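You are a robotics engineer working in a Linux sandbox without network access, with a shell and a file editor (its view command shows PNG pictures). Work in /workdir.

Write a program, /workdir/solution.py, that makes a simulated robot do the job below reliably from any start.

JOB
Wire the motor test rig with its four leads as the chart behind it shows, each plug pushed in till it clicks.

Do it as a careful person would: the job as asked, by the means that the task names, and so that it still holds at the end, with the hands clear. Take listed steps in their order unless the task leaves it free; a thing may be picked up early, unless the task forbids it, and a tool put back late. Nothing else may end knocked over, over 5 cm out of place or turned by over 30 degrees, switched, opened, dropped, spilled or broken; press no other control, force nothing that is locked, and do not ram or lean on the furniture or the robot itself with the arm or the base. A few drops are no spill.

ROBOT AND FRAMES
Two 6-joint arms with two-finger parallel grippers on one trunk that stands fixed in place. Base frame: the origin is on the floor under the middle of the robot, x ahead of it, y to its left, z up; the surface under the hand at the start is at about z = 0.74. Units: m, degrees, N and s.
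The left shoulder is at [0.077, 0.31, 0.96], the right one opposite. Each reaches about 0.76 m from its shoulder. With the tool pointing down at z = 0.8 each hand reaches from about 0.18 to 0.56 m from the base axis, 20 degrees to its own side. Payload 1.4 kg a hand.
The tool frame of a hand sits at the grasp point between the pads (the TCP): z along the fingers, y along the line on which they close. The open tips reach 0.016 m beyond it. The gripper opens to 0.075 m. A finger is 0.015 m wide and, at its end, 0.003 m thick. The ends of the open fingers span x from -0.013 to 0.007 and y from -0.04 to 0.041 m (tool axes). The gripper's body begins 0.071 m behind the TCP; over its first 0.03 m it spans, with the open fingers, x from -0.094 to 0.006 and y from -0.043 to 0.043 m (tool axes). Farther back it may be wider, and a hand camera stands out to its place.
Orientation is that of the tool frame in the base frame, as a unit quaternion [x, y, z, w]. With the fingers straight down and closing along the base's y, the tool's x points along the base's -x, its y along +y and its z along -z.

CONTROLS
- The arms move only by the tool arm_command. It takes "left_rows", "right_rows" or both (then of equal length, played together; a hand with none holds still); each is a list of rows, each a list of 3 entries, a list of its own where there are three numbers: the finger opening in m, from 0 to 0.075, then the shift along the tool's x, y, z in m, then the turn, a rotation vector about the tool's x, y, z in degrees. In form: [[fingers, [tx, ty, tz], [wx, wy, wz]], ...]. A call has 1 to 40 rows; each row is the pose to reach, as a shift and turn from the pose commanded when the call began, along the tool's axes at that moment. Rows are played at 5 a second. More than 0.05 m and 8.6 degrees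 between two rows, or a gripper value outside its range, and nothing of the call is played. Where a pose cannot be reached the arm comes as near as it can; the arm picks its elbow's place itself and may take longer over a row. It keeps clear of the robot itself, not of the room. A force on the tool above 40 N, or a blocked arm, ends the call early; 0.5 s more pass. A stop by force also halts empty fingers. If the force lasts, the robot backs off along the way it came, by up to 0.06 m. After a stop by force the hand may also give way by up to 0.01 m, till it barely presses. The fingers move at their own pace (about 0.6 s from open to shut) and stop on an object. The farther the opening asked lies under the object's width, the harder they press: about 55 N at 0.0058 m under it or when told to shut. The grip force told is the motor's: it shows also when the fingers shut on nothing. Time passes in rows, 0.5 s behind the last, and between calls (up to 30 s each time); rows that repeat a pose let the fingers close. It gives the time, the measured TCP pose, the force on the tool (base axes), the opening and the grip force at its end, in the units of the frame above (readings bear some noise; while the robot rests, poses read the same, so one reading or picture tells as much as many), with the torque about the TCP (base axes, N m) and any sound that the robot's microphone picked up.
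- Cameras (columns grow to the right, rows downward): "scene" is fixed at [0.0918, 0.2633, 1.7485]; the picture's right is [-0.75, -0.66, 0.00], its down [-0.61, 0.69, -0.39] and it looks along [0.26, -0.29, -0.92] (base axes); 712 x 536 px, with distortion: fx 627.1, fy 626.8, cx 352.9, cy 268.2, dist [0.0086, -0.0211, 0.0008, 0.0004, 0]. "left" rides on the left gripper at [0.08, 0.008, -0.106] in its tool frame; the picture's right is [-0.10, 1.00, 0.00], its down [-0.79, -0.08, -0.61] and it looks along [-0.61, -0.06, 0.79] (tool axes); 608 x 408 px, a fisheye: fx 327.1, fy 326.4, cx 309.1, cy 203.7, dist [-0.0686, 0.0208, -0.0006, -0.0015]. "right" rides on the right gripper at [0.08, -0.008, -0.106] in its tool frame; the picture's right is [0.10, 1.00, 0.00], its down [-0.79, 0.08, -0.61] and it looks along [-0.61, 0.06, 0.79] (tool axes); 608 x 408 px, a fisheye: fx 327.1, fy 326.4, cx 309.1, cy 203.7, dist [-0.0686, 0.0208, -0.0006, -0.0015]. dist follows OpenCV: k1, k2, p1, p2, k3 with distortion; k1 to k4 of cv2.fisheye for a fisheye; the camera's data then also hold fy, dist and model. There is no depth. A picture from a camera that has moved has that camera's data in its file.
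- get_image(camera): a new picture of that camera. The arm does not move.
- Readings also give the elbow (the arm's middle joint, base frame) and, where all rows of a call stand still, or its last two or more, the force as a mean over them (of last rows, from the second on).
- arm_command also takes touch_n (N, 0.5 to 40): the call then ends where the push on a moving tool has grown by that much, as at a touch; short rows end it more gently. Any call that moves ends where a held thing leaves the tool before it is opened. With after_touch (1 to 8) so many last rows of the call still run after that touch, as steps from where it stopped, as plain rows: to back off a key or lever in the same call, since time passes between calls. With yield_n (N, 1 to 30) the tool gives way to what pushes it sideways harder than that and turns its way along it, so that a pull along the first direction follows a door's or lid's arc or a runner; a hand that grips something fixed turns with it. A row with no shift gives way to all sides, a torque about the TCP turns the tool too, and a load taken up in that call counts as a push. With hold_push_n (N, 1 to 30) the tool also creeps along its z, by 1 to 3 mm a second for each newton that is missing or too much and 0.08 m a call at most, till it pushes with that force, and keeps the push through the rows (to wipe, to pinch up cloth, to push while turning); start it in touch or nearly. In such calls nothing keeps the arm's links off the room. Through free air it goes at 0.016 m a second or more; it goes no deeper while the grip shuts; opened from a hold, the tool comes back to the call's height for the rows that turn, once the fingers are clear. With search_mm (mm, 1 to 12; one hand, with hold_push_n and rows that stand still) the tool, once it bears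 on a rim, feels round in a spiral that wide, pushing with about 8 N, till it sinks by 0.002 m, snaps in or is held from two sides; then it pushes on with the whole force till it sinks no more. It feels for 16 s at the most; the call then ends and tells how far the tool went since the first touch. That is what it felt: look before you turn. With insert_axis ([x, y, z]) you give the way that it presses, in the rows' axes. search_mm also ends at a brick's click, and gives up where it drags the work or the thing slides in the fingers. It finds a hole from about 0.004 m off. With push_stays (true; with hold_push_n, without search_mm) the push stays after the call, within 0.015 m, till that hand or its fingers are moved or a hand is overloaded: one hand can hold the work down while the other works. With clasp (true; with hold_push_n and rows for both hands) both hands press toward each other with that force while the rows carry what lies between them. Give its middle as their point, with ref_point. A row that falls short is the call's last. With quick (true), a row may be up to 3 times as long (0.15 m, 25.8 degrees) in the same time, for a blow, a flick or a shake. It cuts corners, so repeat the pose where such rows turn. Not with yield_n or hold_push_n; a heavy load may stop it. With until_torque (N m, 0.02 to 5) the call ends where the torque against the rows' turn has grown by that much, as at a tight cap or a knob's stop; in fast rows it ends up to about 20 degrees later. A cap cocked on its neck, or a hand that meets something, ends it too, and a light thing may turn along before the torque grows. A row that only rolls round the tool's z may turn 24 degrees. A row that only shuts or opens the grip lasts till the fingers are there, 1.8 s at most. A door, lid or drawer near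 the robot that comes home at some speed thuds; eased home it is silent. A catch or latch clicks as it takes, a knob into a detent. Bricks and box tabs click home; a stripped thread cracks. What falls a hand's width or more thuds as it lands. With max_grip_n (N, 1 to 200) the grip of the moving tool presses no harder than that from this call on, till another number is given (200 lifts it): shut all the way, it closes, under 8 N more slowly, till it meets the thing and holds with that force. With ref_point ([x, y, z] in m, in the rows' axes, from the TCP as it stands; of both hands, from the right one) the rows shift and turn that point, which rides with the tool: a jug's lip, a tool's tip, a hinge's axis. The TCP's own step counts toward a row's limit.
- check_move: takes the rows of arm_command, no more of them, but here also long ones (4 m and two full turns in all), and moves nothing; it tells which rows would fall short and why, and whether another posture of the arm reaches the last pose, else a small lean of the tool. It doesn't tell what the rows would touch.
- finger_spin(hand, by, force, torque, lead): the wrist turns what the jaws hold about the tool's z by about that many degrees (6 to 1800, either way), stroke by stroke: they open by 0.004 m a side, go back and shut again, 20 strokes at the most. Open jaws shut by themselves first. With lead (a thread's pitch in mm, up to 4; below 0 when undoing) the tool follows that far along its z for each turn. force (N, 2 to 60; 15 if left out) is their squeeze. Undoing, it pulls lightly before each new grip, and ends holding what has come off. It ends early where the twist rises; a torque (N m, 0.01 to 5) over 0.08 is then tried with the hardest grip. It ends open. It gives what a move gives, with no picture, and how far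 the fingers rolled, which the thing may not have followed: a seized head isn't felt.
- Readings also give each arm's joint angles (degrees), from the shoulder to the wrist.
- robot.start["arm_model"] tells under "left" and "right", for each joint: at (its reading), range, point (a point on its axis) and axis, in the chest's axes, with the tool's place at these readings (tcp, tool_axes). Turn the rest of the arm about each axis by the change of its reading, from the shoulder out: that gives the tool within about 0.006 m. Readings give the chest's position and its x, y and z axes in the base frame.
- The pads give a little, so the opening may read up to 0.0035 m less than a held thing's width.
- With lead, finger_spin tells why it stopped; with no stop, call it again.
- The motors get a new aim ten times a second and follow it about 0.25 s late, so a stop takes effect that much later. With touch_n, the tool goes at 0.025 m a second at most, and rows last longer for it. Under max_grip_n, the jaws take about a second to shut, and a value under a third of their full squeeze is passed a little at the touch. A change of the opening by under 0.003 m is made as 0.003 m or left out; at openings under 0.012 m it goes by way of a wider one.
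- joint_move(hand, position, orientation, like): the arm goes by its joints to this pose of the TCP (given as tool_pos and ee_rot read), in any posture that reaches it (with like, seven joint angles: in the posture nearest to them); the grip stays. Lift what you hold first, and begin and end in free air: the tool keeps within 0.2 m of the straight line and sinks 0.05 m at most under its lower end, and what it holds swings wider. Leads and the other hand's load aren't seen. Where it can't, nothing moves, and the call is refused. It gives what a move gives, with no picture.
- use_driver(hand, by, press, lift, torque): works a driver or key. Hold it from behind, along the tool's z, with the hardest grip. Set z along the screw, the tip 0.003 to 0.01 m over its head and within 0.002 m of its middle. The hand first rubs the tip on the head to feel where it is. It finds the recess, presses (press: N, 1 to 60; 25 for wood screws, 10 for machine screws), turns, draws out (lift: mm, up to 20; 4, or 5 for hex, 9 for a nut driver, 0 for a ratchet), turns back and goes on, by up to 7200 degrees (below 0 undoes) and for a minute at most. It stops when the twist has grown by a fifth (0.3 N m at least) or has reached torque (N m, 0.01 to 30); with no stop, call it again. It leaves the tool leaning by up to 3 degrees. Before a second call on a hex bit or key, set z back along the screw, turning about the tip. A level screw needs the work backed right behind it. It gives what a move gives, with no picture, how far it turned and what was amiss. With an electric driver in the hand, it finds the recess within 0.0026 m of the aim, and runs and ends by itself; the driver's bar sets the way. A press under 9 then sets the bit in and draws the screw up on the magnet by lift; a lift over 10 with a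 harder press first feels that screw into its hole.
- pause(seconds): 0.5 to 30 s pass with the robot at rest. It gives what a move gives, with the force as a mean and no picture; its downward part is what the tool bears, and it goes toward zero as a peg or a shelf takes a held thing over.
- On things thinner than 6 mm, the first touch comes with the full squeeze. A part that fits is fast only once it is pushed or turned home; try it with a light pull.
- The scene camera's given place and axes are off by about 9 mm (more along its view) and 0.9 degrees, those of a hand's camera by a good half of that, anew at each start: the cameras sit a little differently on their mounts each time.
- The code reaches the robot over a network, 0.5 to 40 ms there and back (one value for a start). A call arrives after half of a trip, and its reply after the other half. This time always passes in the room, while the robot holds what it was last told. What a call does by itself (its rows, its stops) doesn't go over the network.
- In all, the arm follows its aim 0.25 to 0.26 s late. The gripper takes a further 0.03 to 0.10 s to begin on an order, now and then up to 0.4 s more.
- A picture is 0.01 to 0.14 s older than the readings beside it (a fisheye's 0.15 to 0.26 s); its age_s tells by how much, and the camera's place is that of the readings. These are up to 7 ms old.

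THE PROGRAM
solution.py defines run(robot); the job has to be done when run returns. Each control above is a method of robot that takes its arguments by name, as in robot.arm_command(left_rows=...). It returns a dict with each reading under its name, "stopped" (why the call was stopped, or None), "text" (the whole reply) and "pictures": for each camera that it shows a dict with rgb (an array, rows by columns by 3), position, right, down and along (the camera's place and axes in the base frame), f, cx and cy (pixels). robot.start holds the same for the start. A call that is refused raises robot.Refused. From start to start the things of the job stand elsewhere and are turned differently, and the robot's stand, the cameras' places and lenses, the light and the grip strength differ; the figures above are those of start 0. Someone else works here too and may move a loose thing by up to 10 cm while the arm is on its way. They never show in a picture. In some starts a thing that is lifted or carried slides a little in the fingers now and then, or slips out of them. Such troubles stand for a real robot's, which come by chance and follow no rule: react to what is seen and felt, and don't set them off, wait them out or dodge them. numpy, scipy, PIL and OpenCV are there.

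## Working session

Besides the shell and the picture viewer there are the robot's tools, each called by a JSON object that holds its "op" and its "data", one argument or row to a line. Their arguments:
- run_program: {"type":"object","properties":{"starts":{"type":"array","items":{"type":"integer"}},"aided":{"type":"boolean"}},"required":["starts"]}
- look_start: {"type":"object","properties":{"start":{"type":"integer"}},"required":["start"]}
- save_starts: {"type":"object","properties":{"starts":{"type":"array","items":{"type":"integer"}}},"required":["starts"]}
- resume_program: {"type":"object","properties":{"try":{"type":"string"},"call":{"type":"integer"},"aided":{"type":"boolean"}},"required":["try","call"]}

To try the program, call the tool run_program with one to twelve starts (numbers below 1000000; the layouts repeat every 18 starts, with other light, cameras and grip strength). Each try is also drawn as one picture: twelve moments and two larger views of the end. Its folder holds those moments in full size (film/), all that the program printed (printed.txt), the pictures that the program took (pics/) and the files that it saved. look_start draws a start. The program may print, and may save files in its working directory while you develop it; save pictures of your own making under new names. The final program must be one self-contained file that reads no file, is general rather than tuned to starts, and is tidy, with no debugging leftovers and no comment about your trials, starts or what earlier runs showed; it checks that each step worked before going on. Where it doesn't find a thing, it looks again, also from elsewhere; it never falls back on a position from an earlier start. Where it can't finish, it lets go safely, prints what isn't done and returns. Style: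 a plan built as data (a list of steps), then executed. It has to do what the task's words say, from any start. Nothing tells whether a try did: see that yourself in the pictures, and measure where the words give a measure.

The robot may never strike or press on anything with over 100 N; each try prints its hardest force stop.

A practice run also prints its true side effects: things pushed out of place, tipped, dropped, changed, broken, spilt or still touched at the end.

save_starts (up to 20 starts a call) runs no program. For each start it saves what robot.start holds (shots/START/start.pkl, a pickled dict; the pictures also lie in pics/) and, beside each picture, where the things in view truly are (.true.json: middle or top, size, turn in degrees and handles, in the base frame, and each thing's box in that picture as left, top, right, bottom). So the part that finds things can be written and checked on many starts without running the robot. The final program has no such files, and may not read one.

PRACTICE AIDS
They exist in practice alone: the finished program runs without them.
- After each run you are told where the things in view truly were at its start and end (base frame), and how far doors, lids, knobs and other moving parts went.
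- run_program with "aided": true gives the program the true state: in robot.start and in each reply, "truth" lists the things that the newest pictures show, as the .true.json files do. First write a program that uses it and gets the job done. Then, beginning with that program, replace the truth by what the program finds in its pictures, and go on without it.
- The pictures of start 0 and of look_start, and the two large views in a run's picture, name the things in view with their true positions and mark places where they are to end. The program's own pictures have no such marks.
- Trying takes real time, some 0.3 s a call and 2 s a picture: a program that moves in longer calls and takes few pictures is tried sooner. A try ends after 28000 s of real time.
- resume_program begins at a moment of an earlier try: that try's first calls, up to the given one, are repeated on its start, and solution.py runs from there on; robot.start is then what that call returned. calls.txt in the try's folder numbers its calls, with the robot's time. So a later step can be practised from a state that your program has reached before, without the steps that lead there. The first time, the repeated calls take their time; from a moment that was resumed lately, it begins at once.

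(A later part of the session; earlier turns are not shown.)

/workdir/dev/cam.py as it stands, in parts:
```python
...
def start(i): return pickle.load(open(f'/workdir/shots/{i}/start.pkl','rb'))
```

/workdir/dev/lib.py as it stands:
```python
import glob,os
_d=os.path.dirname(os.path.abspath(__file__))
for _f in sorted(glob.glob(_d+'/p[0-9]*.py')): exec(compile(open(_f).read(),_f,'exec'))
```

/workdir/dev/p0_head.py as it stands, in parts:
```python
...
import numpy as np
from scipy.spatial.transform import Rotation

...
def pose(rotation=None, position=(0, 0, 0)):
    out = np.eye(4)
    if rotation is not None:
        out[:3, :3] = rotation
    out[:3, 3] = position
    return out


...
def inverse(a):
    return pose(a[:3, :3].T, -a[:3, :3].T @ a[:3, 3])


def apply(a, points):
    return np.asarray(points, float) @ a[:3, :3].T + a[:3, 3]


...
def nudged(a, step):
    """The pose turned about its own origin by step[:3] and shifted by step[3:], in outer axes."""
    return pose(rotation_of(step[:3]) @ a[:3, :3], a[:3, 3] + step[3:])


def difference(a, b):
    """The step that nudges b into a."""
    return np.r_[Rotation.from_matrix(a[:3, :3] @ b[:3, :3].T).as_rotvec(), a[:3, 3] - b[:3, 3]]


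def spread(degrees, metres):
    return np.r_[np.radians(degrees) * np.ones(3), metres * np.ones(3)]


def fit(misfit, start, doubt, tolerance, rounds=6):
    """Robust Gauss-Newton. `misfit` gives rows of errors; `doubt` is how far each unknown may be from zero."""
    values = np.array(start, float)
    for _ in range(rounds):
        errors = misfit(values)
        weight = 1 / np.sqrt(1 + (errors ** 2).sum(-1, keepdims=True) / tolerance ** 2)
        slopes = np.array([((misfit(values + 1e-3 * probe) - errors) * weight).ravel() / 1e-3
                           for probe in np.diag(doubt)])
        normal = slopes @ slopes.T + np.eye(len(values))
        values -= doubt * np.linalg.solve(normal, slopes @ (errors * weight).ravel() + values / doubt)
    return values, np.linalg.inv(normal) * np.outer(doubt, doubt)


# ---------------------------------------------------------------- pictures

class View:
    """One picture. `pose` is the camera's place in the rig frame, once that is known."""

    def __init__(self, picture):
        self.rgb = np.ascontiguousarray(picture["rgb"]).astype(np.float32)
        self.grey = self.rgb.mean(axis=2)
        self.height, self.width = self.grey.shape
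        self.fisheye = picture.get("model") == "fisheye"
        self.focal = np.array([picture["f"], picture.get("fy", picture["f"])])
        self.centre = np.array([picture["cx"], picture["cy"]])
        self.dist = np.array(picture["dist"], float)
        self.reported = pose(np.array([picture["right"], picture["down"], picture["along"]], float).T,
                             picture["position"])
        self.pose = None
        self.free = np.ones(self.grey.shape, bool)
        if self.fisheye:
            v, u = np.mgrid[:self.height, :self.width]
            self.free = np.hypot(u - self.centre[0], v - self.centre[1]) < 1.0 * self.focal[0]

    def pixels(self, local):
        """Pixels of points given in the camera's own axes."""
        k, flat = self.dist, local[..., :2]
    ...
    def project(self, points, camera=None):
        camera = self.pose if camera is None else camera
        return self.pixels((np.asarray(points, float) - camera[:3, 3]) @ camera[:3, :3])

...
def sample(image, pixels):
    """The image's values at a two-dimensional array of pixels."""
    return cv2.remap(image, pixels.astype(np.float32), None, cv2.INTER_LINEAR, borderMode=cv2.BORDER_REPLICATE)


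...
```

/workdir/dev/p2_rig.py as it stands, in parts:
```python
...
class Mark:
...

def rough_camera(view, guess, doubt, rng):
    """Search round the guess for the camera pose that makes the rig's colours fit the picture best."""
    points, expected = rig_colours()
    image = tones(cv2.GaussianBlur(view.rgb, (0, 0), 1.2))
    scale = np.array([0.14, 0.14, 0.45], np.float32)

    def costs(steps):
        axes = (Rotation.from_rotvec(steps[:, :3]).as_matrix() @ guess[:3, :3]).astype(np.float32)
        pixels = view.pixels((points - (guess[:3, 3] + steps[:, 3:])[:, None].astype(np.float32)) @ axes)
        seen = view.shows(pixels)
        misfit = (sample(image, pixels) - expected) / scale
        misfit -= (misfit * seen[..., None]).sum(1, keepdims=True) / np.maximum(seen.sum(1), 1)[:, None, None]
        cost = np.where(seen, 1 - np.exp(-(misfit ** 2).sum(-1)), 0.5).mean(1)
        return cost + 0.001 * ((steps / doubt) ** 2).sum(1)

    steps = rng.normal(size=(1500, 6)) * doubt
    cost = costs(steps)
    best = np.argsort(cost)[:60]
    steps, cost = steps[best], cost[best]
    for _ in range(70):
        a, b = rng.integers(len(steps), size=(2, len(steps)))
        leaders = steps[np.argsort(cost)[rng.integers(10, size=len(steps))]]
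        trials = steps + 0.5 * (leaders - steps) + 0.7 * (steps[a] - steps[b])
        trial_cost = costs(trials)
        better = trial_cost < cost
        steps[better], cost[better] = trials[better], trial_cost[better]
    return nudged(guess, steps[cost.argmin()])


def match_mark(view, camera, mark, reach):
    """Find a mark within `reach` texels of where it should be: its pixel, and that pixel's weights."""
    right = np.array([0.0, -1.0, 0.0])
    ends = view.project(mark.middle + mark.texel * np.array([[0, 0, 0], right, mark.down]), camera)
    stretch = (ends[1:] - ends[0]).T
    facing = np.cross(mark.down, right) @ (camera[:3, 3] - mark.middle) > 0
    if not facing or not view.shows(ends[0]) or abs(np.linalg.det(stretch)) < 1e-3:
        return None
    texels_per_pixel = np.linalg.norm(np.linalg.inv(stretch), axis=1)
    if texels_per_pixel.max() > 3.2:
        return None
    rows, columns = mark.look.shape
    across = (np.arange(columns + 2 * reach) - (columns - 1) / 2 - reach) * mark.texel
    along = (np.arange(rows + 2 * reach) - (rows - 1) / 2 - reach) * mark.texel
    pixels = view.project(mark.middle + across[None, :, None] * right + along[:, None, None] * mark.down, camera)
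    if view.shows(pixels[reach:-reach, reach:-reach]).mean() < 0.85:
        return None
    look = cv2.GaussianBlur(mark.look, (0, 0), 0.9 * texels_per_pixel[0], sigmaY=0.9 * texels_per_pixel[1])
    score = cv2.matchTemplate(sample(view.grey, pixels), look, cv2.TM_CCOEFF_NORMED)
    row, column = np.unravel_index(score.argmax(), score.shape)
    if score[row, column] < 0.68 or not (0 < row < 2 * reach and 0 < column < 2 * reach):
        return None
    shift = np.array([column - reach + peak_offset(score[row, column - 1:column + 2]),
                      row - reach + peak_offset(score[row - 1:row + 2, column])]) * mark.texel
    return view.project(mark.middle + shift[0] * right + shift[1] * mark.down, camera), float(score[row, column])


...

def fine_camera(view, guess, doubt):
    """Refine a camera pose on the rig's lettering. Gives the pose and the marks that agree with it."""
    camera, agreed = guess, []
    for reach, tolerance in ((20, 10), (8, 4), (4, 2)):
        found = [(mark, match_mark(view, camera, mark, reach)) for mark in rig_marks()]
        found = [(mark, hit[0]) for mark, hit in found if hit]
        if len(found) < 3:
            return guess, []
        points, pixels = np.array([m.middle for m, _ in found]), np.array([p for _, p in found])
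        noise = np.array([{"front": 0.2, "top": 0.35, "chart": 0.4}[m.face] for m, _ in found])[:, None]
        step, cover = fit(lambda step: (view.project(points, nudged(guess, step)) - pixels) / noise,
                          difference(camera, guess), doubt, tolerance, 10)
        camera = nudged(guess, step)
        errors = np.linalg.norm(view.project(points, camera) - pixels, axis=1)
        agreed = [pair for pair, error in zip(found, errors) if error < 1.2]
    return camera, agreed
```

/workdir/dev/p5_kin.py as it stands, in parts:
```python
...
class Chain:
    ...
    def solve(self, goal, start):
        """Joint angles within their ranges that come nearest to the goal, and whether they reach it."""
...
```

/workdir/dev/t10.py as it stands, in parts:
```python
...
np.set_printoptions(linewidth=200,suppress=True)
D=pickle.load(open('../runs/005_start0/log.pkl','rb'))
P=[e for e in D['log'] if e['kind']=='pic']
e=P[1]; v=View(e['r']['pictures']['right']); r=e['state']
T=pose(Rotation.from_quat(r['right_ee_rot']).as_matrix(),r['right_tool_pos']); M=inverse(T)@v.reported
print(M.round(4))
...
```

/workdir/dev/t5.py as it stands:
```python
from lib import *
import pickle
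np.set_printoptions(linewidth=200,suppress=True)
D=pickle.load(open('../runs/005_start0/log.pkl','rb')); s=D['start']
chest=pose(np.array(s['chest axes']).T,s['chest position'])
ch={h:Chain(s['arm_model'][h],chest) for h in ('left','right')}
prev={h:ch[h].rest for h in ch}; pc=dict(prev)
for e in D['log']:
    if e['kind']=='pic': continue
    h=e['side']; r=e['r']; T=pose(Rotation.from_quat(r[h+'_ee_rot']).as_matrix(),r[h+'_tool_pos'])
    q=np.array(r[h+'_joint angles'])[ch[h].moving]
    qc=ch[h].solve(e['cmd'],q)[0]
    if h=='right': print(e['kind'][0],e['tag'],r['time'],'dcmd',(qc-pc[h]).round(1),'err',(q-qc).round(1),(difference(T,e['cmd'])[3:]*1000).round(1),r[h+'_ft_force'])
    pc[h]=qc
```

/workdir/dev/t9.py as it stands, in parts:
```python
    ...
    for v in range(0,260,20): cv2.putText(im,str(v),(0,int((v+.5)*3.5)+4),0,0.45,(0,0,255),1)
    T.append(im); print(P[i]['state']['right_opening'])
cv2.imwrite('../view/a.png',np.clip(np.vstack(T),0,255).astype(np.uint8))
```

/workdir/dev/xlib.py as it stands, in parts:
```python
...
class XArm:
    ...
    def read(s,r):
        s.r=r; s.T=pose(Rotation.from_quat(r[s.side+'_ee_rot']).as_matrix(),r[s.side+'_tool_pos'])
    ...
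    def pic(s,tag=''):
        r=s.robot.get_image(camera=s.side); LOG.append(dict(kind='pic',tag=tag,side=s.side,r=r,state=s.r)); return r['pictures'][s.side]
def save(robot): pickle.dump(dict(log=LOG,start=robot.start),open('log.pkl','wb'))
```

```bash
cd /workdir/dev; python t5.py | sed -n '8,22p;50,90p' | cut -c1-150
```

```text
m rand 16.6 dcmd [ -1.5   3.7  32.6 -63.9  13.3   3.7] err [ 0.7  0.  -0.8  2.5 -1.  -0.6] [-5.6  4.8 -0.8] [1.4, 1.1, 2.6]
p  17.7 dcmd [-0. -0. -0.  0.  0. -0.] err [ 0.6  0.  -0.8  0.4 -0.9 -0.5] [2.4 6.6 2.7] [0.6, 1.5, 2.1]
p  18.7 dcmd [0. 0. 0. 0. 0. 0.] err [ 0.6  0.  -0.8  0.4 -0.9 -0.5] [2.3 6.5 2.6] [0.3, 1.1, 3.6]
m rand 19.8 dcmd [  6.8   3.1 -12.9  21.7   5.9  21.5] err [-0.4 -1.   0.7 -2.7 -1.2 -2.4] [6.5 2.9 4.5] [-4.7, -3.1, 0.9]
p  20.8 dcmd [-0.  0. -0. -0. -0. -0.] err [-0.4 -0.9  0.7 -0.7 -0.7 -0.8] [-0.1 -0.8  1.8] [-5.3, -3.7, 0.4]
p  21.8 dcmd [0. 0. 0. 0. 0. 0.] err [-0.4 -0.9  0.7 -0.7 -0.7 -0.8] [-0.  -0.7  1.8] [-5.0, -3.7, 0.5]
m rand 23.1 dcmd [ 10.8   9.  -10.2  -2.9   1.4  -4.1] err [-0.2 -1.3  1.1  0.7 -1.1  1. ] [-6.7 -2.2  1.3] [-5.8, -5.4, 1.4]
p  24.1 dcmd [-0. -0.  0. -0. -0. -0.] err [-0.2 -1.3  1.1  0.7 -0.7  0.7] [-6.1 -2.9  1.6] [-4.3, -3.9, 1.3]
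p  25.1 dcmd [ 0.  0. -0.  0.  0.  0.] err [-0.2 -1.2  1.1  0.7 -0.7  0.7] [-6.1 -2.7  1.6] [-4.6, -4.7, 1.7]
m rand 26.4 dcmd [ 12.   16.8 -31.9  27.   -2.5  16.8] err [-0.5 -2.   1.6 -2.9  0.6 -1.9] [ 9.  -0.8  9.2] [-5.6, -6.8, -0.3]
p  27.4 dcmd [-0.  0. -0.  0. -0.  0.] err [-0.4 -1.8  1.5 -0.7  0.5 -0.9] [ 2.1 -5.5  7. ] [-6.1, -8.4, 0.1]
p  28.4 dcmd [0. 0. 0. 0. 0. 0.] err [-0.4 -1.8  1.5 -0.7  0.5 -0.9] [ 2.2 -5.4  7. ] [-6.5, -8.3, -0.5]
m rand 30.1 dcmd [ -6.2 -14.6  28.5 -35.6  -9.7 -42.1] err [ 0.2  2.  -1.1  2.2  1.4  2.4] [ -4.1  -3.8 -12.2] [4.8, 5.6, -1.8]
p  31.2 dcmd [ 0.  0. -0.  0. -0. -0.] err [ 0.2  2.  -1.1  0.9  0.6  0.8] [ -0.9   0.  -10. ] [5.8, 6.5, -3.0]
p  32.2 dcmd [0. 0. 0. 0. 0. 0.] err [ 0.2  2.  -1.1  0.9  0.6  0.8] [ -1.   0. -10.] [4.5, 5.2, -2.1]
m  65.1 dcmd [-13.    1.6   3.8  -0.5   3.7   9.9] err [-0.2  0.2 -0.5  0.2 -0.9 -1.1] [1.1 0.7 0.1] [2.3, 1.0, 1.1]
m step3 66.0 dcmd [-0.2  0.3 -0.5  0.1 -0.1 -0.2] err [-0.1 -0.1 -0.1  0.1 -0.8 -1. ] [-0.9  0.7  0.1] [0.6, -0.3, 1.2]
m step3 66.9 dcmd [-0.2  0.3 -0.5  0.1 -0.1 -0.2] err [-0.  -0.3  0.4 -0.  -0.7 -0.8] [-2.6  0.3  0. ] [-2.4, -1.2, -0.1]
m step3 67.8 dcmd [-0.2  0.3 -0.5  0.1 -0.1 -0.2] err [ 0.  -0.6  0.9 -0.2 -0.6 -0.7] [-4.1 -0.1  0. ] [-3.6, -1.8, 0.5]
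m step3 68.8 dcmd [-0.2  0.3 -0.5  0.1 -0.1 -0.1] err [ 0.2 -0.9  1.3 -0.3 -0.6 -0.5] [-5.9 -0.3  0. ] [-5.5, -3.4, 1.1]
m step3 69.7 dcmd [-0.2  0.3 -0.5  0.1 -0.1 -0.1] err [ 0.4 -1.2  1.4 -0.5 -0.5 -0.4] [-5.9  1.   1.8] [-5.8, -3.0, 1.0]
m step3 70.6 dcmd [ 0.2 -0.3  0.5 -0.1  0.1  0.1] err [ 0.2 -0.9  0.9 -0.3 -0.6 -0.5] [-3.8  1.   2. ] [-3.8, -3.2, 1.1]
m step3 71.5 dcmd [ 0.2 -0.3  0.5 -0.1  0.1  0.1] err [ 0.1 -0.6  0.5 -0.2 -0.6 -0.7] [-1.9  1.4  2.1] [-0.9, -0.6, 0.7]
m step3 72.4 dcmd [ 0.2 -0.3  0.5 -0.1  0.1  0.2] err [ 0.1 -0.3 -0.  -0.  -0.6 -0.7] [-0.4  2.   2.1] [0.2, 0.0, 0.7]
m step3 73.3 dcmd [ 0.2 -0.3  0.5 -0.1  0.1  0.2] err [-0.1  0.  -0.5  0.1 -0.7 -0.9] [1.4 2.4 2.2] [0.9, 0.8, 1.2]
m step3 74.2 dcmd [ 0.2 -0.3  0.5 -0.1  0.1  0.2] err [-0.1  0.2 -0.9  0.3 -0.8 -0.8] [3.1 2.9 1.9] [4.6, 2.2, 1.1]
m step3 75.1 dcmd [ 0.2 -0.3  0.5 -0.1  0.1  0.2] err [-0.2  0.5 -1.1  0.4 -0.7 -0.8] [3.4 2.1 0.8] [3.8, 2.0, -0.8]
m step3 76.0 dcmd [ 0.2 -0.3  0.5 -0.1  0.1  0.2] err [-0.4  0.8 -1.   0.6 -0.8 -0.8] [ 2.4  0.4 -1.5] [6.1, 2.7, -0.5]
m step3 77.0 dcmd [ 0.2 -0.3  0.5 -0.1  0.1  0.2] err [-0.4  1.1 -1.   0.7 -0.8 -0.9] [ 1.5 -0.6 -3.5] [5.5, 2.4, -1.6]
m step3 77.9 dcmd [ 0.2 -0.3  0.4 -0.1  0.1  0.2] err [-0.4  1.4 -0.9  0.8 -0.7 -0.8] [-0.3 -1.4 -5.9] [6.6, 2.5, -1.4]
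m step3 78.8 dcmd [ 0.2 -0.3  0.4 -0.1  0.1  0.2] err [-0.4  1.5 -0.8  0.7 -0.8 -0.8] [-2.  -2.  -8.3] [7.3, 3.7, -1.7]
m step3 79.7 dcmd [-0.8  1.4 -2.3  0.6 -0.4 -0.8] err [ 0.2  0.2  1.3  0.1 -0.5 -0.1] [-9.5 -3.2 -7.7] [-3.6, -1.5, -1.7]
m step4 80.6 dcmd [ 0.3  0.2 -0.3  0.2  0.1  0.2] err [ 0.   0.   1.1 -0.1 -0.6 -0.4] [-6.6 -2.5 -5.3] [-3.9, -2.8, -1.6]
m step4 81.5 dcmd [ 0.3  0.2 -0.3  0.2  0.1  0.2] err [-0.1 -0.2  1.2 -0.3 -0.6 -0.6] [-6.4 -2.9 -4.7] [-3.3, -3.3, -0.7]
m step4 82.4 dcmd [ 0.3  0.2 -0.3  0.2  0.1  0.2] err [-0.3 -0.4  1.1 -0.5 -0.7 -0.7] [-3.5 -2.7 -2.4] [-3.5, -4.4, 0.0]
m step4 83.3 dcmd [ 0.3  0.2 -0.3  0.2  0.1  0.2] err [-0.5 -0.5  1.2 -0.7 -0.8 -1. ] [-2.3 -3.7 -1.4] [-4.8, -4.7, 0.3]
m step4 84.2 dcmd [ 0.3  0.2 -0.3  0.2  0.1  0.2] err [-0.4 -0.7  1.1 -0.9 -0.8 -0.9] [-1.7 -2.2  0.4] [-5.4, -3.9, -0.7]
m step4 85.1 dcmd [-0.3 -0.2  0.3 -0.2 -0.1 -0.2] err [-0.2 -0.5  0.8 -0.7 -0.7 -0.7] [-1.4 -0.5  0.6] [-5.1, -3.4, 0.1]
m step4 86.0 dcmd [-0.3 -0.2  0.3 -0.2 -0.1 -0.2] err [-0.1 -0.3  0.5 -0.5 -0.6 -0.4] [-0.9  0.8  0.5] [-1.9, -0.7, 0.0]
m step4 87.0 dcmd [-0.3 -0.2  0.3 -0.2 -0.1 -0.2] err [ 0.  -0.1  0.1 -0.3 -0.5 -0.2] [-0.3  2.1  0.8] [-1.7, -1.8, -0.4]
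m step4 87.9 dcmd [-0.3 -0.2  0.3 -0.2 -0.1 -0.2] err [ 0.3  0.  -0.2 -0.1 -0.4 -0.1] [-0.1  3.7  0.8] [-0.7, 0.9, -0.4]
m step4 88.8 dcmd [-0.3 -0.2  0.3 -0.2 -0.1 -0.2] err [ 0.4  0.2 -0.5  0.1 -0.3  0.2] [0.3 4.2 0.5] [1.3, 2.5, -0.2]
m step4 89.7 dcmd [-0.3 -0.2  0.3 -0.2 -0.1 -0.2] err [ 0.4  0.4 -0.8  0.3 -0.1  0.4] [1.2 4.9 0.5] [2.1, 3.3, 0.1]
m step4 90.6 dcmd [-0.3 -0.2  0.3 -0.2 -0.1 -0.2] err [ 0.3  0.6 -1.   0.5 -0.   0.6] [1.4 4.1 0. ] [4.0, 3.6, -0.8]
m step4 91.5 dcmd [-0.3 -0.2  0.3 -0.2 -0.1 -0.2] err [ 0.3  0.8 -1.1  0.7  0.1  0.5] [ 1.2  3.9 -0.9] [3.9, 4.3, -0.1]
m step4 92.4 dcmd [-0.3 -0.2  0.3 -0.2 -0.1 -0.2] err [ 0.3  1.  -0.8  0.8  0.2  0.6] [-1.1  1.7 -3.7] [4.9, 4.4, -1.1]
m step4 93.3 dcmd [-0.3 -0.2  0.3 -0.2 -0.1 -0.2] err [ 0.3  1.1 -0.6  0.8  0.3  0.5] [-2.2  0.  -5.5] [5.1, 5.4, -2.3]
m step4 94.2 dcmd [ 1.3  1.  -1.6  0.9  0.6  1.2] err [-0.5  0.2  1.  -0.3 -0.3 -0.6] [-3.8 -6.4 -5.6] [-0.6, -2.0, -1.3]
m step5 95.2 dcmd [-0.  -0.3 -0.1  0.4 -0.  -0. ] err [-0.4  0.5  1.1 -0.6 -0.3 -0.6] [-3.9 -5.9 -7.4] [-0.7, -1.6, -2.2]
m step5 96.1 dcmd [ 0.  -0.3 -0.1  0.4 -0.  -0. ] err [-0.3  0.7  1.2 -0.8 -0.3 -0.6] [-4.7 -5.3 -9.4] [-1.5, -1.3, -3.0]
m step5 97.0 dcmd [-0.  -0.3 -0.2  0.4 -0.  -0. ] err [-0.3  0.9  1.3 -1.1 -0.3 -0.6] [ -5.   -5.5 -11.4] [-0.8, -2.3, -2.9]
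m step5 97.9 dcmd [ 0.  -0.3 -0.2  0.4 -0.  -0. ] err [-0.3  1.1  1.2 -1.  -0.3 -0.6] [ -5.   -5.4 -12.6] [-1.6, -1.8, -3.4]
m step5 98.8 dcmd [-0.  -0.3 -0.2  0.4 -0.  -0. ] err [-0.3  1.4  1.2 -0.9 -0.3 -0.6] [ -6.1  -6.2 -14.2] [-0.6, -1.4, -4.1]
m step5 99.7 dcmd [ 0.   0.3  0.2 -0.4  0.   0. ] err [-0.3  1.1  1.1 -0.4 -0.3 -0.6] [ -6.2  -6.1 -12.2] [0.9, -0.1, -2.4]
m step5 100.6 dcmd [ 0.   0.3  0.2 -0.4  0.   0. ] err [-0.3  0.9  0.9 -0.  -0.3 -0.6] [ -6.1  -6.  -10.2] [1.7, -0.3, -2.7]
m step5 101.5 dcmd [ 0.   0.3  0.2 -0.4  0.   0. ] err [-0.3  0.6  0.8  0.4 -0.3 -0.6] [-6.1 -5.9 -8.2] [1.3, -0.6, -1.5]
```

```bash
cd /workdir/dev; mkdir -p old; cp p*.py xlib.py old/; python - <<'E'
import re
s=open('p0_head.py').read()
a=s.index('def spread'); b=s.index('# ---------------------------------------------------------------- pictures')
s=s[:a]+'''def spread(degrees, metres):
    """The covariance of a step that is in doubt by so much."""
    return np.diag(np.r_[np.radians(degrees) * np.ones(3), metres * np.ones(3)] ** 2)


def unit(vectors):
    return vectors / (np.linalg.norm(vectors, axis=-1, keepdims=True) + 1e-12)


# ---------------------------------------------------------------- fitting

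def fit(misfit, start, cover, tolerance, rounds=6):
    """Robust Gauss-Newton. `misfit` gives rows of errors; the unknowns lie round zero with covariance `cover`."""
    basis = np.linalg.cholesky(cover)
    values = np.linalg.solve(basis, start)
    for _ in range(rounds):
        errors = misfit(basis @ values)
        weight = 1 / np.sqrt(1 + (errors ** 2).sum(-1, keepdims=True) / tolerance ** 2)
        slopes = np.array([((misfit(basis @ values + 1e-3 * probe) - errors) * weight).ravel() / 1e-3
                           for probe in basis.T])
        normal = slopes @ slopes.T + np.eye(len(values))
        values -= np.linalg.solve(normal, slopes @ (errors * weight).ravel() + values)
    return basis @ values, basis @ np.linalg.inv(normal) @ basis.T


def search(costs, cover, pull, tries=1500, rounds=70):
    """Differential evolution round zero for the step of least cost; `pull` is the cost of one standard deviation."""
    rng, basis = np.random.default_rng(0), np.linalg.cholesky(cover)

    def total(steps):
        return costs(steps @ basis.T) + pull * (steps ** 2).sum(1)

    steps = 1.2 * rng.normal(size=(tries, len(cover)))
    cost = total(steps)
    best = np.argsort(cost)[:60]
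    steps, cost = steps[best], cost[best]
    for _ in range(rounds):
        a, b = rng.integers(len(steps), size=(2, len(steps)))
        leaders = steps[np.argsort(cost)[rng.integers(10, size=len(steps))]]
        trials = steps + 0.5 * (leaders - steps) + 0.7 * (steps[a] - steps[b])
        trial_cost = total(trials)
        better = trial_cost < cost
        steps[better], cost[better] = trials[better], trial_cost[better]
    return basis @ steps[cost.argmin()], cost.min()


'''+s[b:]
s=s.replace('from scipy.spatial.transform import Rotation','from scipy.spatial import ConvexHull\nfrom scipy.spatial.transform import Rotation')
open('p0_head.py','w').write(s)
s=open('p2_rig.py').read()
s=s.replace('def rough_camera(view, guess, doubt, rng):','def rough_camera(view, guess, cover):')
a=s.index('        cost = np.where(seen, 1 - np.exp'); b=s.index('def match_mark')
s=s[:a]+'''        return np.where(seen, 1 - np.exp(-(misfit ** 2).sum(-1)), 0.5).mean(1)

    return nudged(guess, search(costs, cover, 0.001)[0])


'''+s[b:]
s=s.replace('''def fine_camera(view, guess, doubt):
    """Refine a camera pose on the rig's lettering. Gives the pose and the marks that agree with it."""
    camera, agreed = guess, []''','''def fine_camera(view, guess, cover, camera):
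    """Refine `camera` on the rig's lettering. Gives the pose, its covariance and the marks that agree with it."""''')
s=s.replace('return guess, []','return guess, cover, []').replace('step, cover = fit(','step, rest = fit(').replace('difference(camera, guess), doubt, tolerance','difference(camera, guess), cover, tolerance').replace('return camera, agreed','return camera, rest, agreed')
open('p2_rig.py','w').write(s)
E
cat > p3_solids.py <<'E'
# ---------------------------------------------------------------- solids and their outlines

class Solid:
    """A convex body, given by its corners."""

    def __init__(self, corners, colour=None):
        self.corners, self.colour = np.array(corners, float), colour
        hull = ConvexHull(self.corners)
        self.planes = np.unique(hull.equations.round(6), axis=0)
        edges = [(np.delete(hull.simplices[face], k), hull.equations[[face, other]])
                 for face, others in enumerate(hull.neighbors) for k, other in enumerate(others)
                 if face < other and hull.equations[face, :3] @ hull.equations[other, :3] < 0.99999]
        self.ends = self.corners[np.array([ends for ends, _ in edges])]
        self.sides = np.array([sides for _, sides in edges])

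    def hides(self, eye, points, margin=0.0):
        """Which points the body, grown by a margin, covers when seen from the eye."""
        height = self.planes[:, :3] @ eye + self.planes[:, 3] - margin
        rate = (points - eye) @ self.planes[:, :3].T
        crossing = -height / np.where(np.abs(rate) < 1e-12, 1e-12, rate)
        return np.where(rate < 0, crossing, 0).max(-1) < np.where(rate >= 0, crossing, 1).min(-1)

    def edges(self, eye, spacing):
        """Points along the edges that show: where, which way the edge runs, and whether it is part of the outline."""
        facing = self.sides[..., :3] @ eye + self.sides[..., 3] > 0
        sharp = (self.sides[:, 0, :3] * self.sides[:, 1, :3]).sum(1) < 0.5
        outline = facing[:, 0] != facing[:, 1]
        rows = []
        for (a, b), outer in zip(*[values[outline | facing.all(1) & sharp] for values in (self.ends, outline)]):
            if np.cross(a - eye, b - a) @ (self.corners.mean(0) - a) > 0:
                a, b = b, a
            count = max(1, round(np.linalg.norm(b - a) / spacing))
            rows += [np.r_[a + (b - a) * (k + 0.5) / count, unit(b - a), outer] for k in range(count)]
        rows = np.array(rows)
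        return rows[:, :3], rows[:, 3:6], rows[:, 6] > 0

    def cover(self, view, place):
        """The body's outline in a picture, as a polygon; `place` is its pose in the camera's axes."""
        along = np.linspace(0, 1, 6)[:, None, None]
        pixels = view.pixels(apply(place, self.ends[:, 0] * along + self.ends[:, 1] * (1 - along)))
        return cv2.convexHull(np.rint(pixels.reshape(-1, 2)).astype(np.int32))


def block(xs, ys, zs, colour=None):
    return Solid([(x, y, z) for x in xs for y in ys for z in zs], colour)


def rod(sections, colour=None):
    """A round body along x, from its radius at several places."""
    angles = np.radians(np.arange(0, 360, 18))
    return Solid([(x, r * np.cos(a), r * np.sin(a)) for x, r in sections for a in angles], colour)


def edge_normals(view, place, points, tangents):
    """Pixels of edge points, and the edges' outward directions there."""
    pixels = view.pixels(apply(place, points))
    along = unit(view.pixels(apply(place, points + 1e-4 * tangents)) - pixels)
    return pixels, np.c_[along[:, 1], -along[:, 0]]


# The fingers in tool axes, for the finger on the side of +y with its pad at y = 0, and the rail they ride on.
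FINGER = [[(0.0065, 0, 0.016), (0.0065, 0.003, 0.016), (-0.0045, 0, 0.016), (-0.0045, 0.002, 0.016),
           (0.0065, 0, -0.010), (0.0065, 0.0080, -0.010), (-0.030, 0, -0.010), (-0.030, 0.004, -0.010)],
          [(0.0065, 0, -0.010), (0.0065, 0.0080, -0.010), (-0.030, 0, -0.010), (-0.030, 0.004, -0.010),
           (0.0065, 0.0235, -0.052), (0.0065, 0.0245, -0.066), (0.0065, 0, -0.066), (-0.086, 0, -0.066),
           (-0.086, 0.0235, -0.066)]]
RAIL = ((-0.094, 0.007), (-0.045, 0.045), (-0.100, -0.0635))


@lru_cache(64)
def gripper(opening):
    """The two fingertips, the fingers' shanks and the rail, at this opening."""
    return [Solid((np.array(part) + [0, opening / 2, 0]) * [1, side, 1]) for part in FINGER for side in (1, -1)] \
        + [block(*RAIL)]


def hand_mask(view, mount, opening):
    mask = np.zeros(view.grey.shape, np.uint8)
    for part in gripper(round(opening, 4)):
        cv2.fillConvexPoly(mask, part.cover(view, inverse(mount)), 1)
    return cv2.dilate(mask, np.ones((3, 3))) > 0


E
cat > t11.py <<'E'
from lib import *
import pickle
np.set_printoptions(linewidth=200,suppress=True)
D=pickle.load(open('../runs/005_start0/log.pkl','rb'))
P=[e for e in D['log'] if e['kind']=='pic']
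T_=[]
for i in (1,4):
    e=P[i]; v=View(e['r']['pictures']['right']); r=e['state']
    T=pose(Rotation.from_quat(r['right_ee_rot']).as_matrix(),r['right_tool_pos']); M=inverse(T)@v.reported
    M[1,3]-=0.0049
    im=cv2.resize(255*(v.rgb/255)**0.5,None,fx=3.5,fy=3.5,interpolation=cv2.INTER_CUBIC)
    G=gripper(r['right_opening'])
    for k,g in enumerate(G):
        p,t,o=g.edges(M[:3,3],0.002)
        ok=np.ones(len(p),bool)
        for j,g2 in enumerate(G):
            if j!=k: ok&=~g2.hides(M[:3,3],p,0.0001)
        px,n=edge_normals(v,inverse(M),p[ok],t[ok])
        for a,b,c in zip(px,n,o[ok]):
            cv2.line(im,tuple(np.rint((a+.5)*3.5-.5).astype(int)),tuple(np.rint((a+.5+1.5*b)*3.5-.5).astype(int)),(255,0,0) if c else (0,255,0),1)
    T_.append(im[::-1,::-1,::-1][:900,240:1860])
cv2.imwrite('../view/a.png',np.clip(np.vstack(T_),0,255).astype(np.uint8))
E
python t11.py
```

```text
(no output)
```

View /workdir/view/a.png

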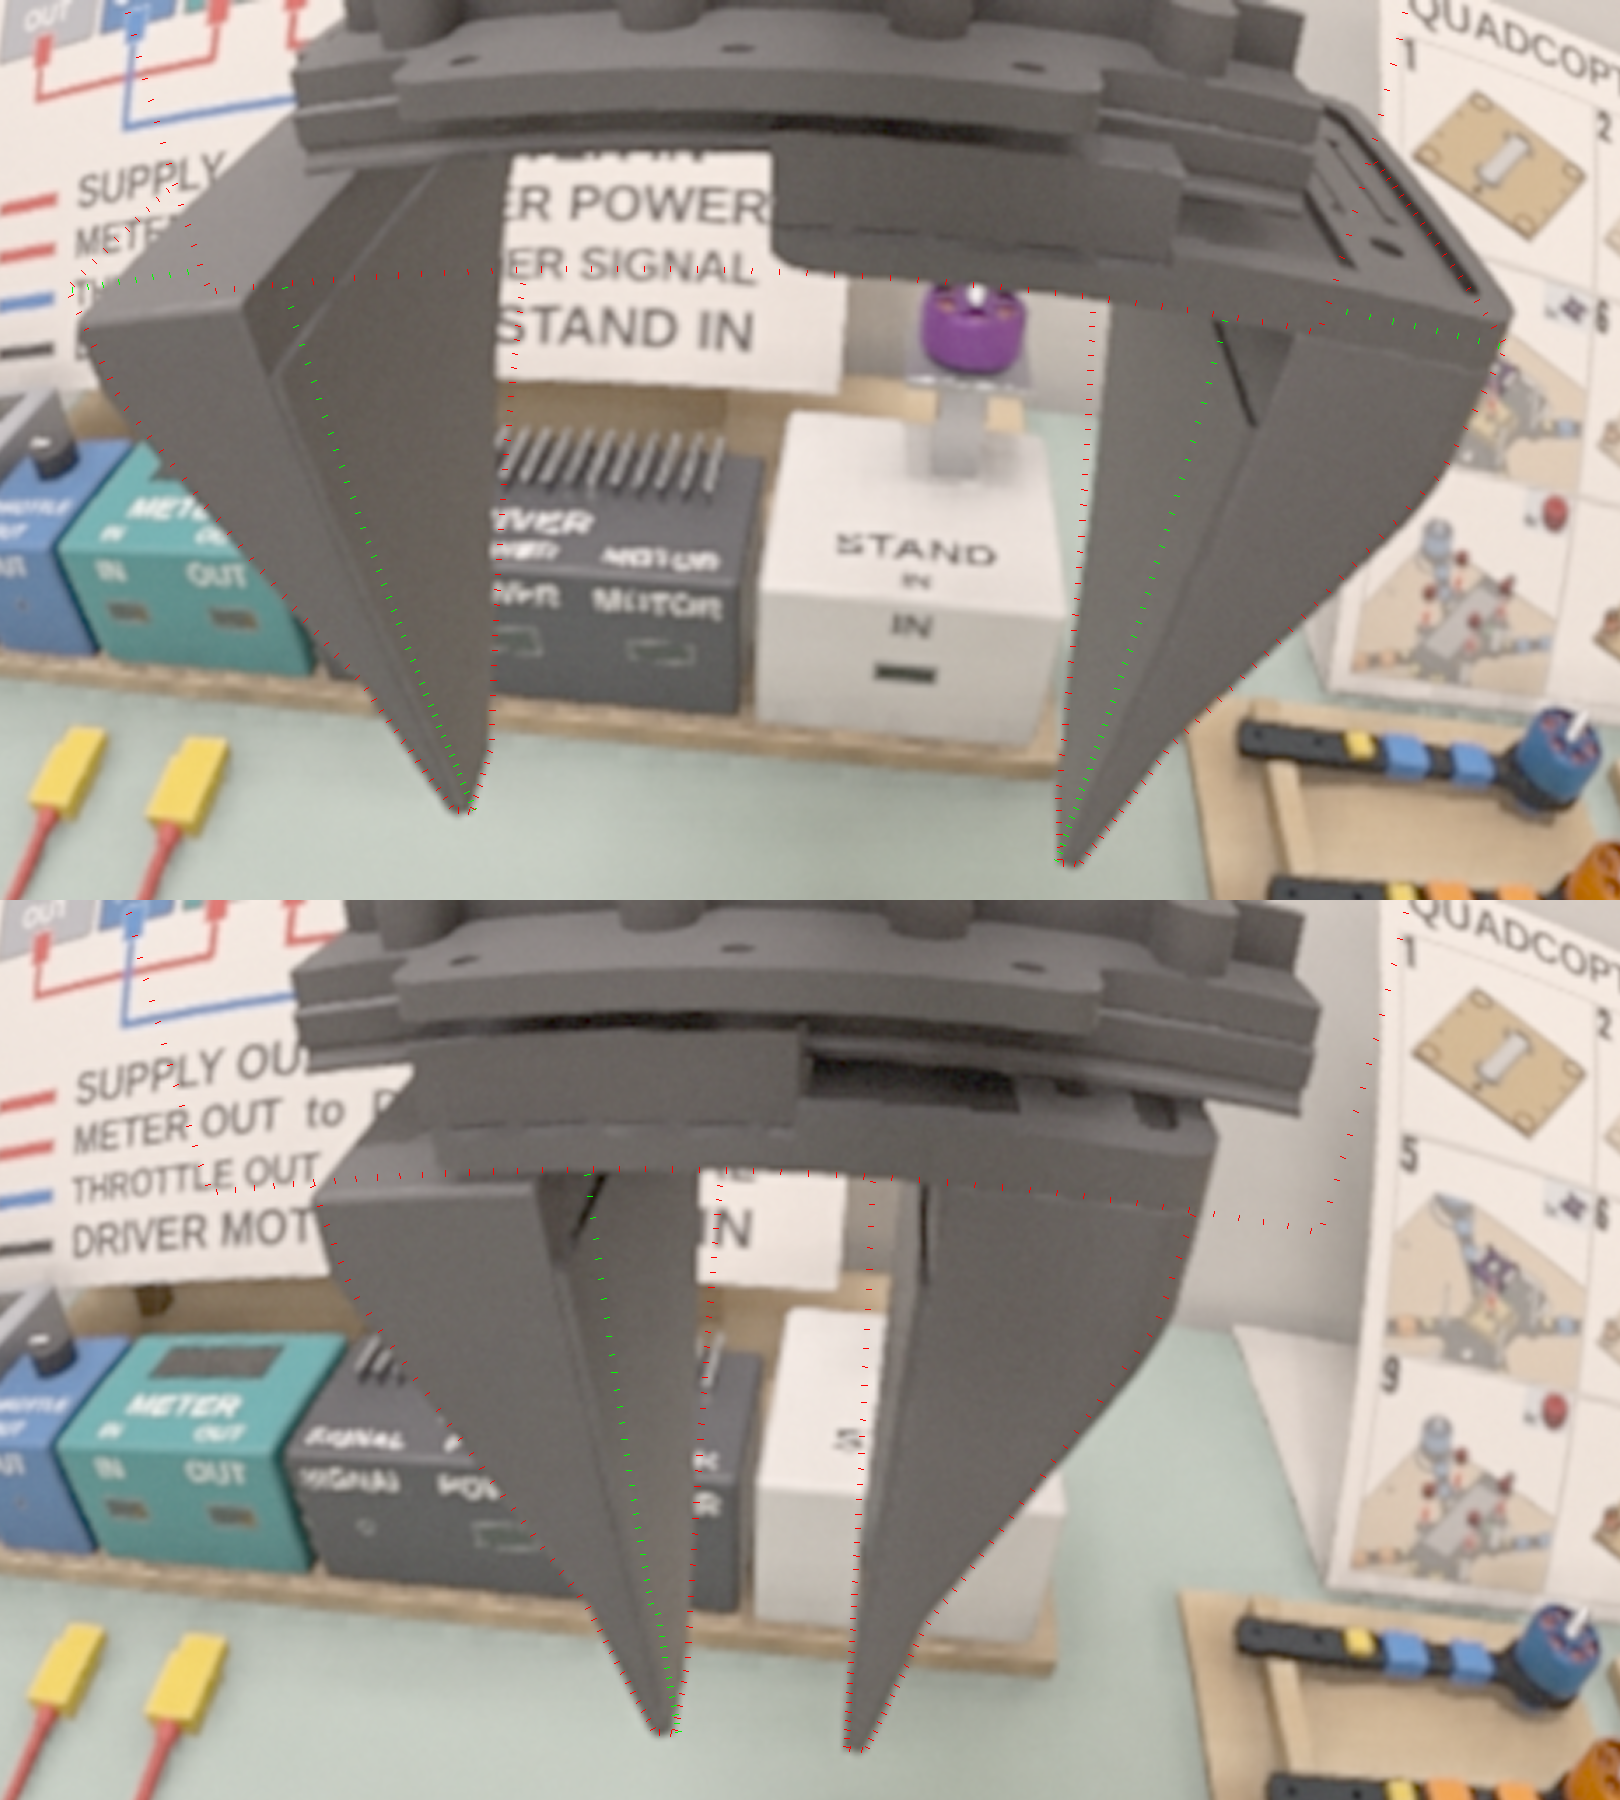

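```bash
cd /workdir/dev; python - <<'E'
s=open('p3_solids.py').read()
a=s.index('# The fingers in tool axes')
s=s[:a]+'''def edge_offsets(view, pixels, normals, reach, liking):
    """How far out along its normal each edge really lies, and how clear it is. `liking` rates inner and outer colours."""
    steps = np.arange(-reach - 1.5, reach + 1.6, 0.5)
    profile = sample(view.rgb, pixels[:, None] + normals[:, None] * steps[:, None])
    inner, outer = profile[:, :-6], profile[:, 6:]
    change = outer - inner
    steepness = ((profile[:, 4:-2] - profile[:, 2:-4]) * unit(change)).sum(-1)
    clarity = steepness * liking(inner, outer)
    best = (clarity * np.exp(-0.5 * (steps[3:-3] / reach) ** 2)).argmax(1)
    row = np.arange(len(pixels))
    rises = (np.diff(profile[row[:, None], best[:, None] + np.arange(7)], axis=1) * change[row, best, None]).sum(-1)
    rises = np.maximum(rises, 0) ** 2 + 1e-9
    return steps[3 + best] + rises @ np.arange(-1.25, 1.3, 0.5) / rises.sum(1), clarity[row, best]


def showing_edges(parts, eye, spacing):
    """The edge points of these bodies that none of the others hides, with the number of the body they belong to."""
    found = []
    for index, part in enumerate(parts):
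        points, tangents, outline = part.edges(eye, spacing)
        shows = ~np.any([other.hides(eye, points, 2e-4) for other in parts if other is not part], axis=0)
        found.append((points[shows], tangents[shows], outline[shows], np.full(shows.sum(), index)))
    return [np.concatenate(column) for column in zip(*found)]


# ---------------------------------------------------------------- the hand

# A finger's cross-sections from tip to root, in tool axes with its pad at y = 0: z, the inner and outer y of the
# face toward the camera, and the x and y of the far edge.
FINGER = [(0.016, 0.0002, 0.0028, -0.0045, 0.0), (-0.010, 0.0008, 0.0080, -0.030, 0.001),
          (-0.052, 0.0035, 0.0232, -0.072, 0.003), (-0.066, 0.004, 0.0245, -0.086, 0.004)]
FINGER_BACK = 0.0065
RAIL = ((-0.094, 0.007), (-0.038, 0.038), (-0.100, -0.0635))


@lru_cache(64)
def gripper(opening):
    """The pieces of the two fingers at this opening, and the rail they ride on."""
    rings = [np.array([(FINGER_BACK, inner, z), (FINGER_BACK, outer, z), (x, y, z), (x, y + 0.001, z)])
             for z, inner, outer, x, y in FINGER]
    return [Solid((np.r_[a, b] + [0, opening / 2, 0]) * [1, side, 1])
            for a, b in zip(rings, rings[1:]) for side in (1, -1)] + [block(*RAIL)]


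def hand_mask(view, mount, opening):
    mask = np.zeros(view.grey.shape, np.uint8)
    for part in gripper(round(opening, 4)):
        cv2.fillConvexPoly(mask, part.cover(view, inverse(mount)), 1)
    return cv2.dilate(mask, np.ones((3, 3))) > 0


def find_mount(view, guess, cover, opening):
    """The camera's pose in the tool frame, from the outline of the fingers: pose, covariance, share that agrees."""
    points, tangents, outline, _ = showing_edges(gripper(round(opening, 4)), guess[:3, 3], 0.001)
    use = outline & (points[:, 2] > -0.045)
    points, tangents = points[use], tangents[use]
    normals = edge_normals(view, inverse(guess), points, tangents)[1]
    light = np.log(cv2.GaussianBlur(view.grey, (0, 0), 1.5) + 12)

    def costs(shifts):
        pixels = view.project(points[::2] - shifts[:, None], guess)
        inner, outer = sample(light, pixels - 2.5 * normals[::2]), sample(light, pixels + 2.5 * normals[::2])
        return -np.clip(outer - inner, -0.5, 0.5).mean(1)

    def darker_inside(inner, outer):
        return inner.mean(-1) < 0.7 * outer.mean(-1)

    step = np.r_[0, 0, 0, search(costs, cover[3:, 3:], 0.001, rounds=25)[0]]
    for reach in (4, 2, 2):
        pixels, normals = edge_normals(view, inverse(nudged(guess, step)), points, tangents)
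        offsets, clarity = edge_offsets(view, pixels, normals, reach, darker_inside)
        found, weight = pixels + normals * offsets[:, None], (clarity > 6)[:, None] / 1.5

        def misfit(step):
            return ((view.project(points, nudged(guess, step)) - found) * normals).sum(1, keepdims=True) * weight

        step, rest = fit(misfit, step, cover, 0.15 * reach)
    return nudged(guess, step), rest, np.mean((clarity > 6) & (np.abs(offsets) < 1))


'''
open('p3_solids.py','w').write(s)
E
cat > t12.py <<'E'
import lib
from lib import *
import pickle,time
from scipy.optimize import least_squares
np.set_printoptions(linewidth=200,suppress=True)
D=pickle.load(open('../runs/005_start0/log.pkl','rb'))
P=[e for e in D['log'] if e['kind']=='pic' and e['tag']=='fingers']
items=[(e['side'],View(e['r']['pictures'][e['side']]),e['state']) for e in P]
for i in range(18):
    s=pickle.load(open(f'../shots/{i}/start.pkl','rb'))
    items+=[(h,View(s['pictures'][h]),s) for h in('left','right')]
res=[]
for h,v,r in items:
    T=pose(Rotation.from_quat(r[h+'_ee_rot']).as_matrix(),r[h+'_tool_pos']); M=inverse(T)@v.reported
    t=time.time(); m,c,sh=find_mount(v,M,spread(0.5,0.004),r[h+'_opening'])
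    d=difference(m,M); res.append((m,M,sh))
    tip=apply(M@inverse(m),[0,0,0.01])-[0,0,0.01]
    print(h,r[h+'_opening'],np.degrees(d[:3]).round(2),(d[3:]*1000).round(1),(tip*1000).round(1),round(sh,2),round(time.time()-t,2))
pickle.dump((items,res),open('mounts.pkl','wb'))
E
python t12.py
```

```text
right 0.0749 [-0.11  0.14 -0.07] [3.2 3.  2. ] [-3.5 -3.4 -2.2] 0.07 0.08
right 0.0502 [-0.12 -0.12 -0.28] [-0.7  7.6 -4.1] [ 0.9 -8.3  4.3] 0.08 0.06
right 0.035 [-0.19  0.04  0.  ] [0.7 3.6 0.4] [-0.8 -3.9 -0.5] 0.05 0.06
right 0.0209 [-0.01  0.06  0.05] [ 1.  -0.6  1.1] [-1.1  0.7 -1.2] 0.06 0.06
right 0.0122 [ 0.16  0.22 -0.51] [5.9 7.  3.9] [-6.4 -7.5 -4.3] 0.14 0.06
right 0.0 [ 0.25 -0.01  0.4 ] [ -2.1 -12.4   0.6] [ 2.3 13.4 -0.7] 0.07 0.06
left 0.0749 [-0.17 -0.1  -0.3 ] [-5.2  8.3 -0.7] [ 5.5 -9.   0.8] 0.06 0.06
left 0.0502 [-0.11  0.04 -0.12] [0.7 4.5 0.3] [-0.7 -4.9 -0.3] 0.04 0.06
left 0.035 [-0.08 -0.07 -0.13] [-3.3  6.  -0.9] [ 3.4 -6.4  0.9] 0.05 0.06
left 0.0209 [-0.09  0.01 -0.07] [0.3 3.1 0.5] [-0.3 -3.4 -0.5] 0.05 0.06
left 0.0122 [0.16 0.36 0.47] [  8.3 -12.5   5.8] [-9.  13.5 -6.4] 0.14 0.06
left 0.0 [-0.11 -0.03 -0.03] [-1.4  4.3 -0.2] [ 1.5 -4.6  0.2] 0.1 0.06
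left 0.0749 [-0.2   0.09 -0.25] [1.9 8.6 0.7] [-2.  -9.4 -0.8] 0.02 0.06
right 0.0749 [ 0.09 -0.15  0.01] [-8.8 -0.1 -1. ] [9.1 0.3 1.2] 0.07 0.06
left 0.075 [-0.29 -0.02 -0.3 ] [-1.8 10.1  1.3] [  2.  -11.1  -1.4] 0.02 0.07
right 0.075 [ 0.29 -0.03  0.2 ] [-3.8 -8.4  2.4] [ 3.9  9.2 -2.4] 0.06 0.07
left 0.0749 [-0.26 -0.1  -0.28] [-4.2  9.   1. ] [ 4.5 -9.9 -1. ] 0.04 0.07
right 0.0749 [-0.11 -0.16 -0.06] [-4.8  3.1  0.6] [ 5.1 -3.4 -0.4] 0.05 0.06
left 0.0749 [ 0.54 -0.12  0.45] [ -1.4 -16.4  -3.7] [ 1.7 18.1  3.7] 0.05 0.06
right 0.0749 [-0.16 -0.09  0.06] [-1.7  1.3 -2.7] [ 1.9 -1.5  2.8] 0.09 0.06
left 0.075 [-0.28 -0.   -0.36] [ 3.2 11.2 -2.2] [ -3.1 -12.3   2.1] 0.08 0.06
right 0.075 [-0.22 -0.01 -0.27] [-0.7  8.5  0.2] [ 0.8 -9.3 -0.2] 0.07 0.06
left 0.075 [0.58 0.06 0.54] [  3.9 -19.   -2.3] [-3.9 21.   2.1] 0.07 0.06
right 0.075 [ 0.18 -0.13  0.2 ] [-5.4 -6.  -1.6] [5.8 6.7 1.7] 0.02 0.07
left 0.075 [-0.3   0.27 -0.52] [ 9.  16.2  2.2] [ -9.3 -17.6  -2.8] 0.1 0.07
right 0.075 [-0.08 -0.04 -0.27] [-0.5  6.5 -2.5] [ 0.6 -7.   2.6] 0.07 0.07
left 0.0752 [-0.13  0.25 -0.1 ] [8.1 5.  0.9] [-8.5 -5.4 -1.3] 0.04 0.07
right 0.0752 [-0.19 -0.17 -0.43] [-2.4 10.6 -5.1] [  2.8 -11.6   5.4] 0.1 0.07
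left 0.075 [-0.56  0.16 -0.58] [-0.9 20.6  6.7] [  0.9 -22.5  -7.2] 0.08 0.06
right 0.075 [ 0.14 -0.17 -0.35] [-9.4  6.  -2.9] [ 9.7 -6.2  3.1] 0.08 0.06
left 0.0751 [-0.4   0.09 -0.53] [ 4.9 17.  -0.9] [ -4.8 -18.6   0.5] 0.11 0.07
right 0.0751 [-0.24  0.11 -0.24] [4.3 7.7 0.5] [-4.5 -8.5 -0.7] 0.07 0.07
left 0.0749 [-0.56  0.07 -0.36] [-3.5 15.6  6. ] [  3.5 -17.1  -6.4] 0.07 0.07
right 0.0749 [ 0.08 -0.15 -0.07] [-9.5  2.1  0.2] [ 9.8 -2.  -0. ] 0.07 0.06
left 0.0749 [-0.18 -0.06 -0.25] [-4.7  7.1  2.6] [ 4.9 -7.7 -2.5] 0.08 0.07
right 0.0749 [0.26 0.12 0.49] [  1.9 -14.2   2.7] [-2.  15.4 -2.9] 0.1 0.07
left 0.0749 [-0.1  -0.17 -0.12] [-4.4  3.3 -0.7] [ 4.8 -3.6  0.9] 0.06 0.06
right 0.0749 [-0.02  0.06 -0.58] [ 0.3 10.6  1.5] [ -0.4 -11.5  -1.5] 0.07 0.07
left 0.0749 [-0.17  0.19 -0.31] [6.2 9.8 2.6] [ -6.4 -10.6  -2.9] 0.06 0.07
right 0.0749 [0.07 0.04 0.03] [-1.9 -1.9  1.5] [ 1.8  2.1 -1.6] 0.04 0.06
left 0.0749 [-0.26  0.16 -0.27] [2.2 9.  3.9] [-2.4 -9.9 -4.3] 0.07 0.07
right 0.0749 [ 0.01 -0.14 -0.15] [-2.6  2.7 -2. ] [ 2.8 -2.8  2.2] 0.06 0.07
left 0.075 [-0.13 -0.04 -0.05] [ 2.   4.2 -4. ] [-1.9 -4.5  4.1] 0.09 0.06
right 0.075 [0.16 0.03 0.3 ] [ 0.8 -8.3  0.7] [-0.8  9.1 -0.8] 0.1 0.06
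left 0.075 [ 0.48 -0.13  0.2 ] [ -9.5 -10.3   3.1] [ 9.8 11.5 -3. ] 0.11 0.06
right 0.075 [-0.44 -0.13 -0.42] [-2.4 14.1  0.2] [  2.7 -15.6  -0.1] 0.1 0.06
left 0.0751 [ 0.07  0.22 -0.06] [ 8.4  0.7 -1.2] [-8.9 -0.6  0.8] 0.05 0.07
right 0.0751 [ 0.14 -0.06  0.23] [-0.2 -6.2 -1.4] [0.4 6.7 1.5] 0.04 0.06
```

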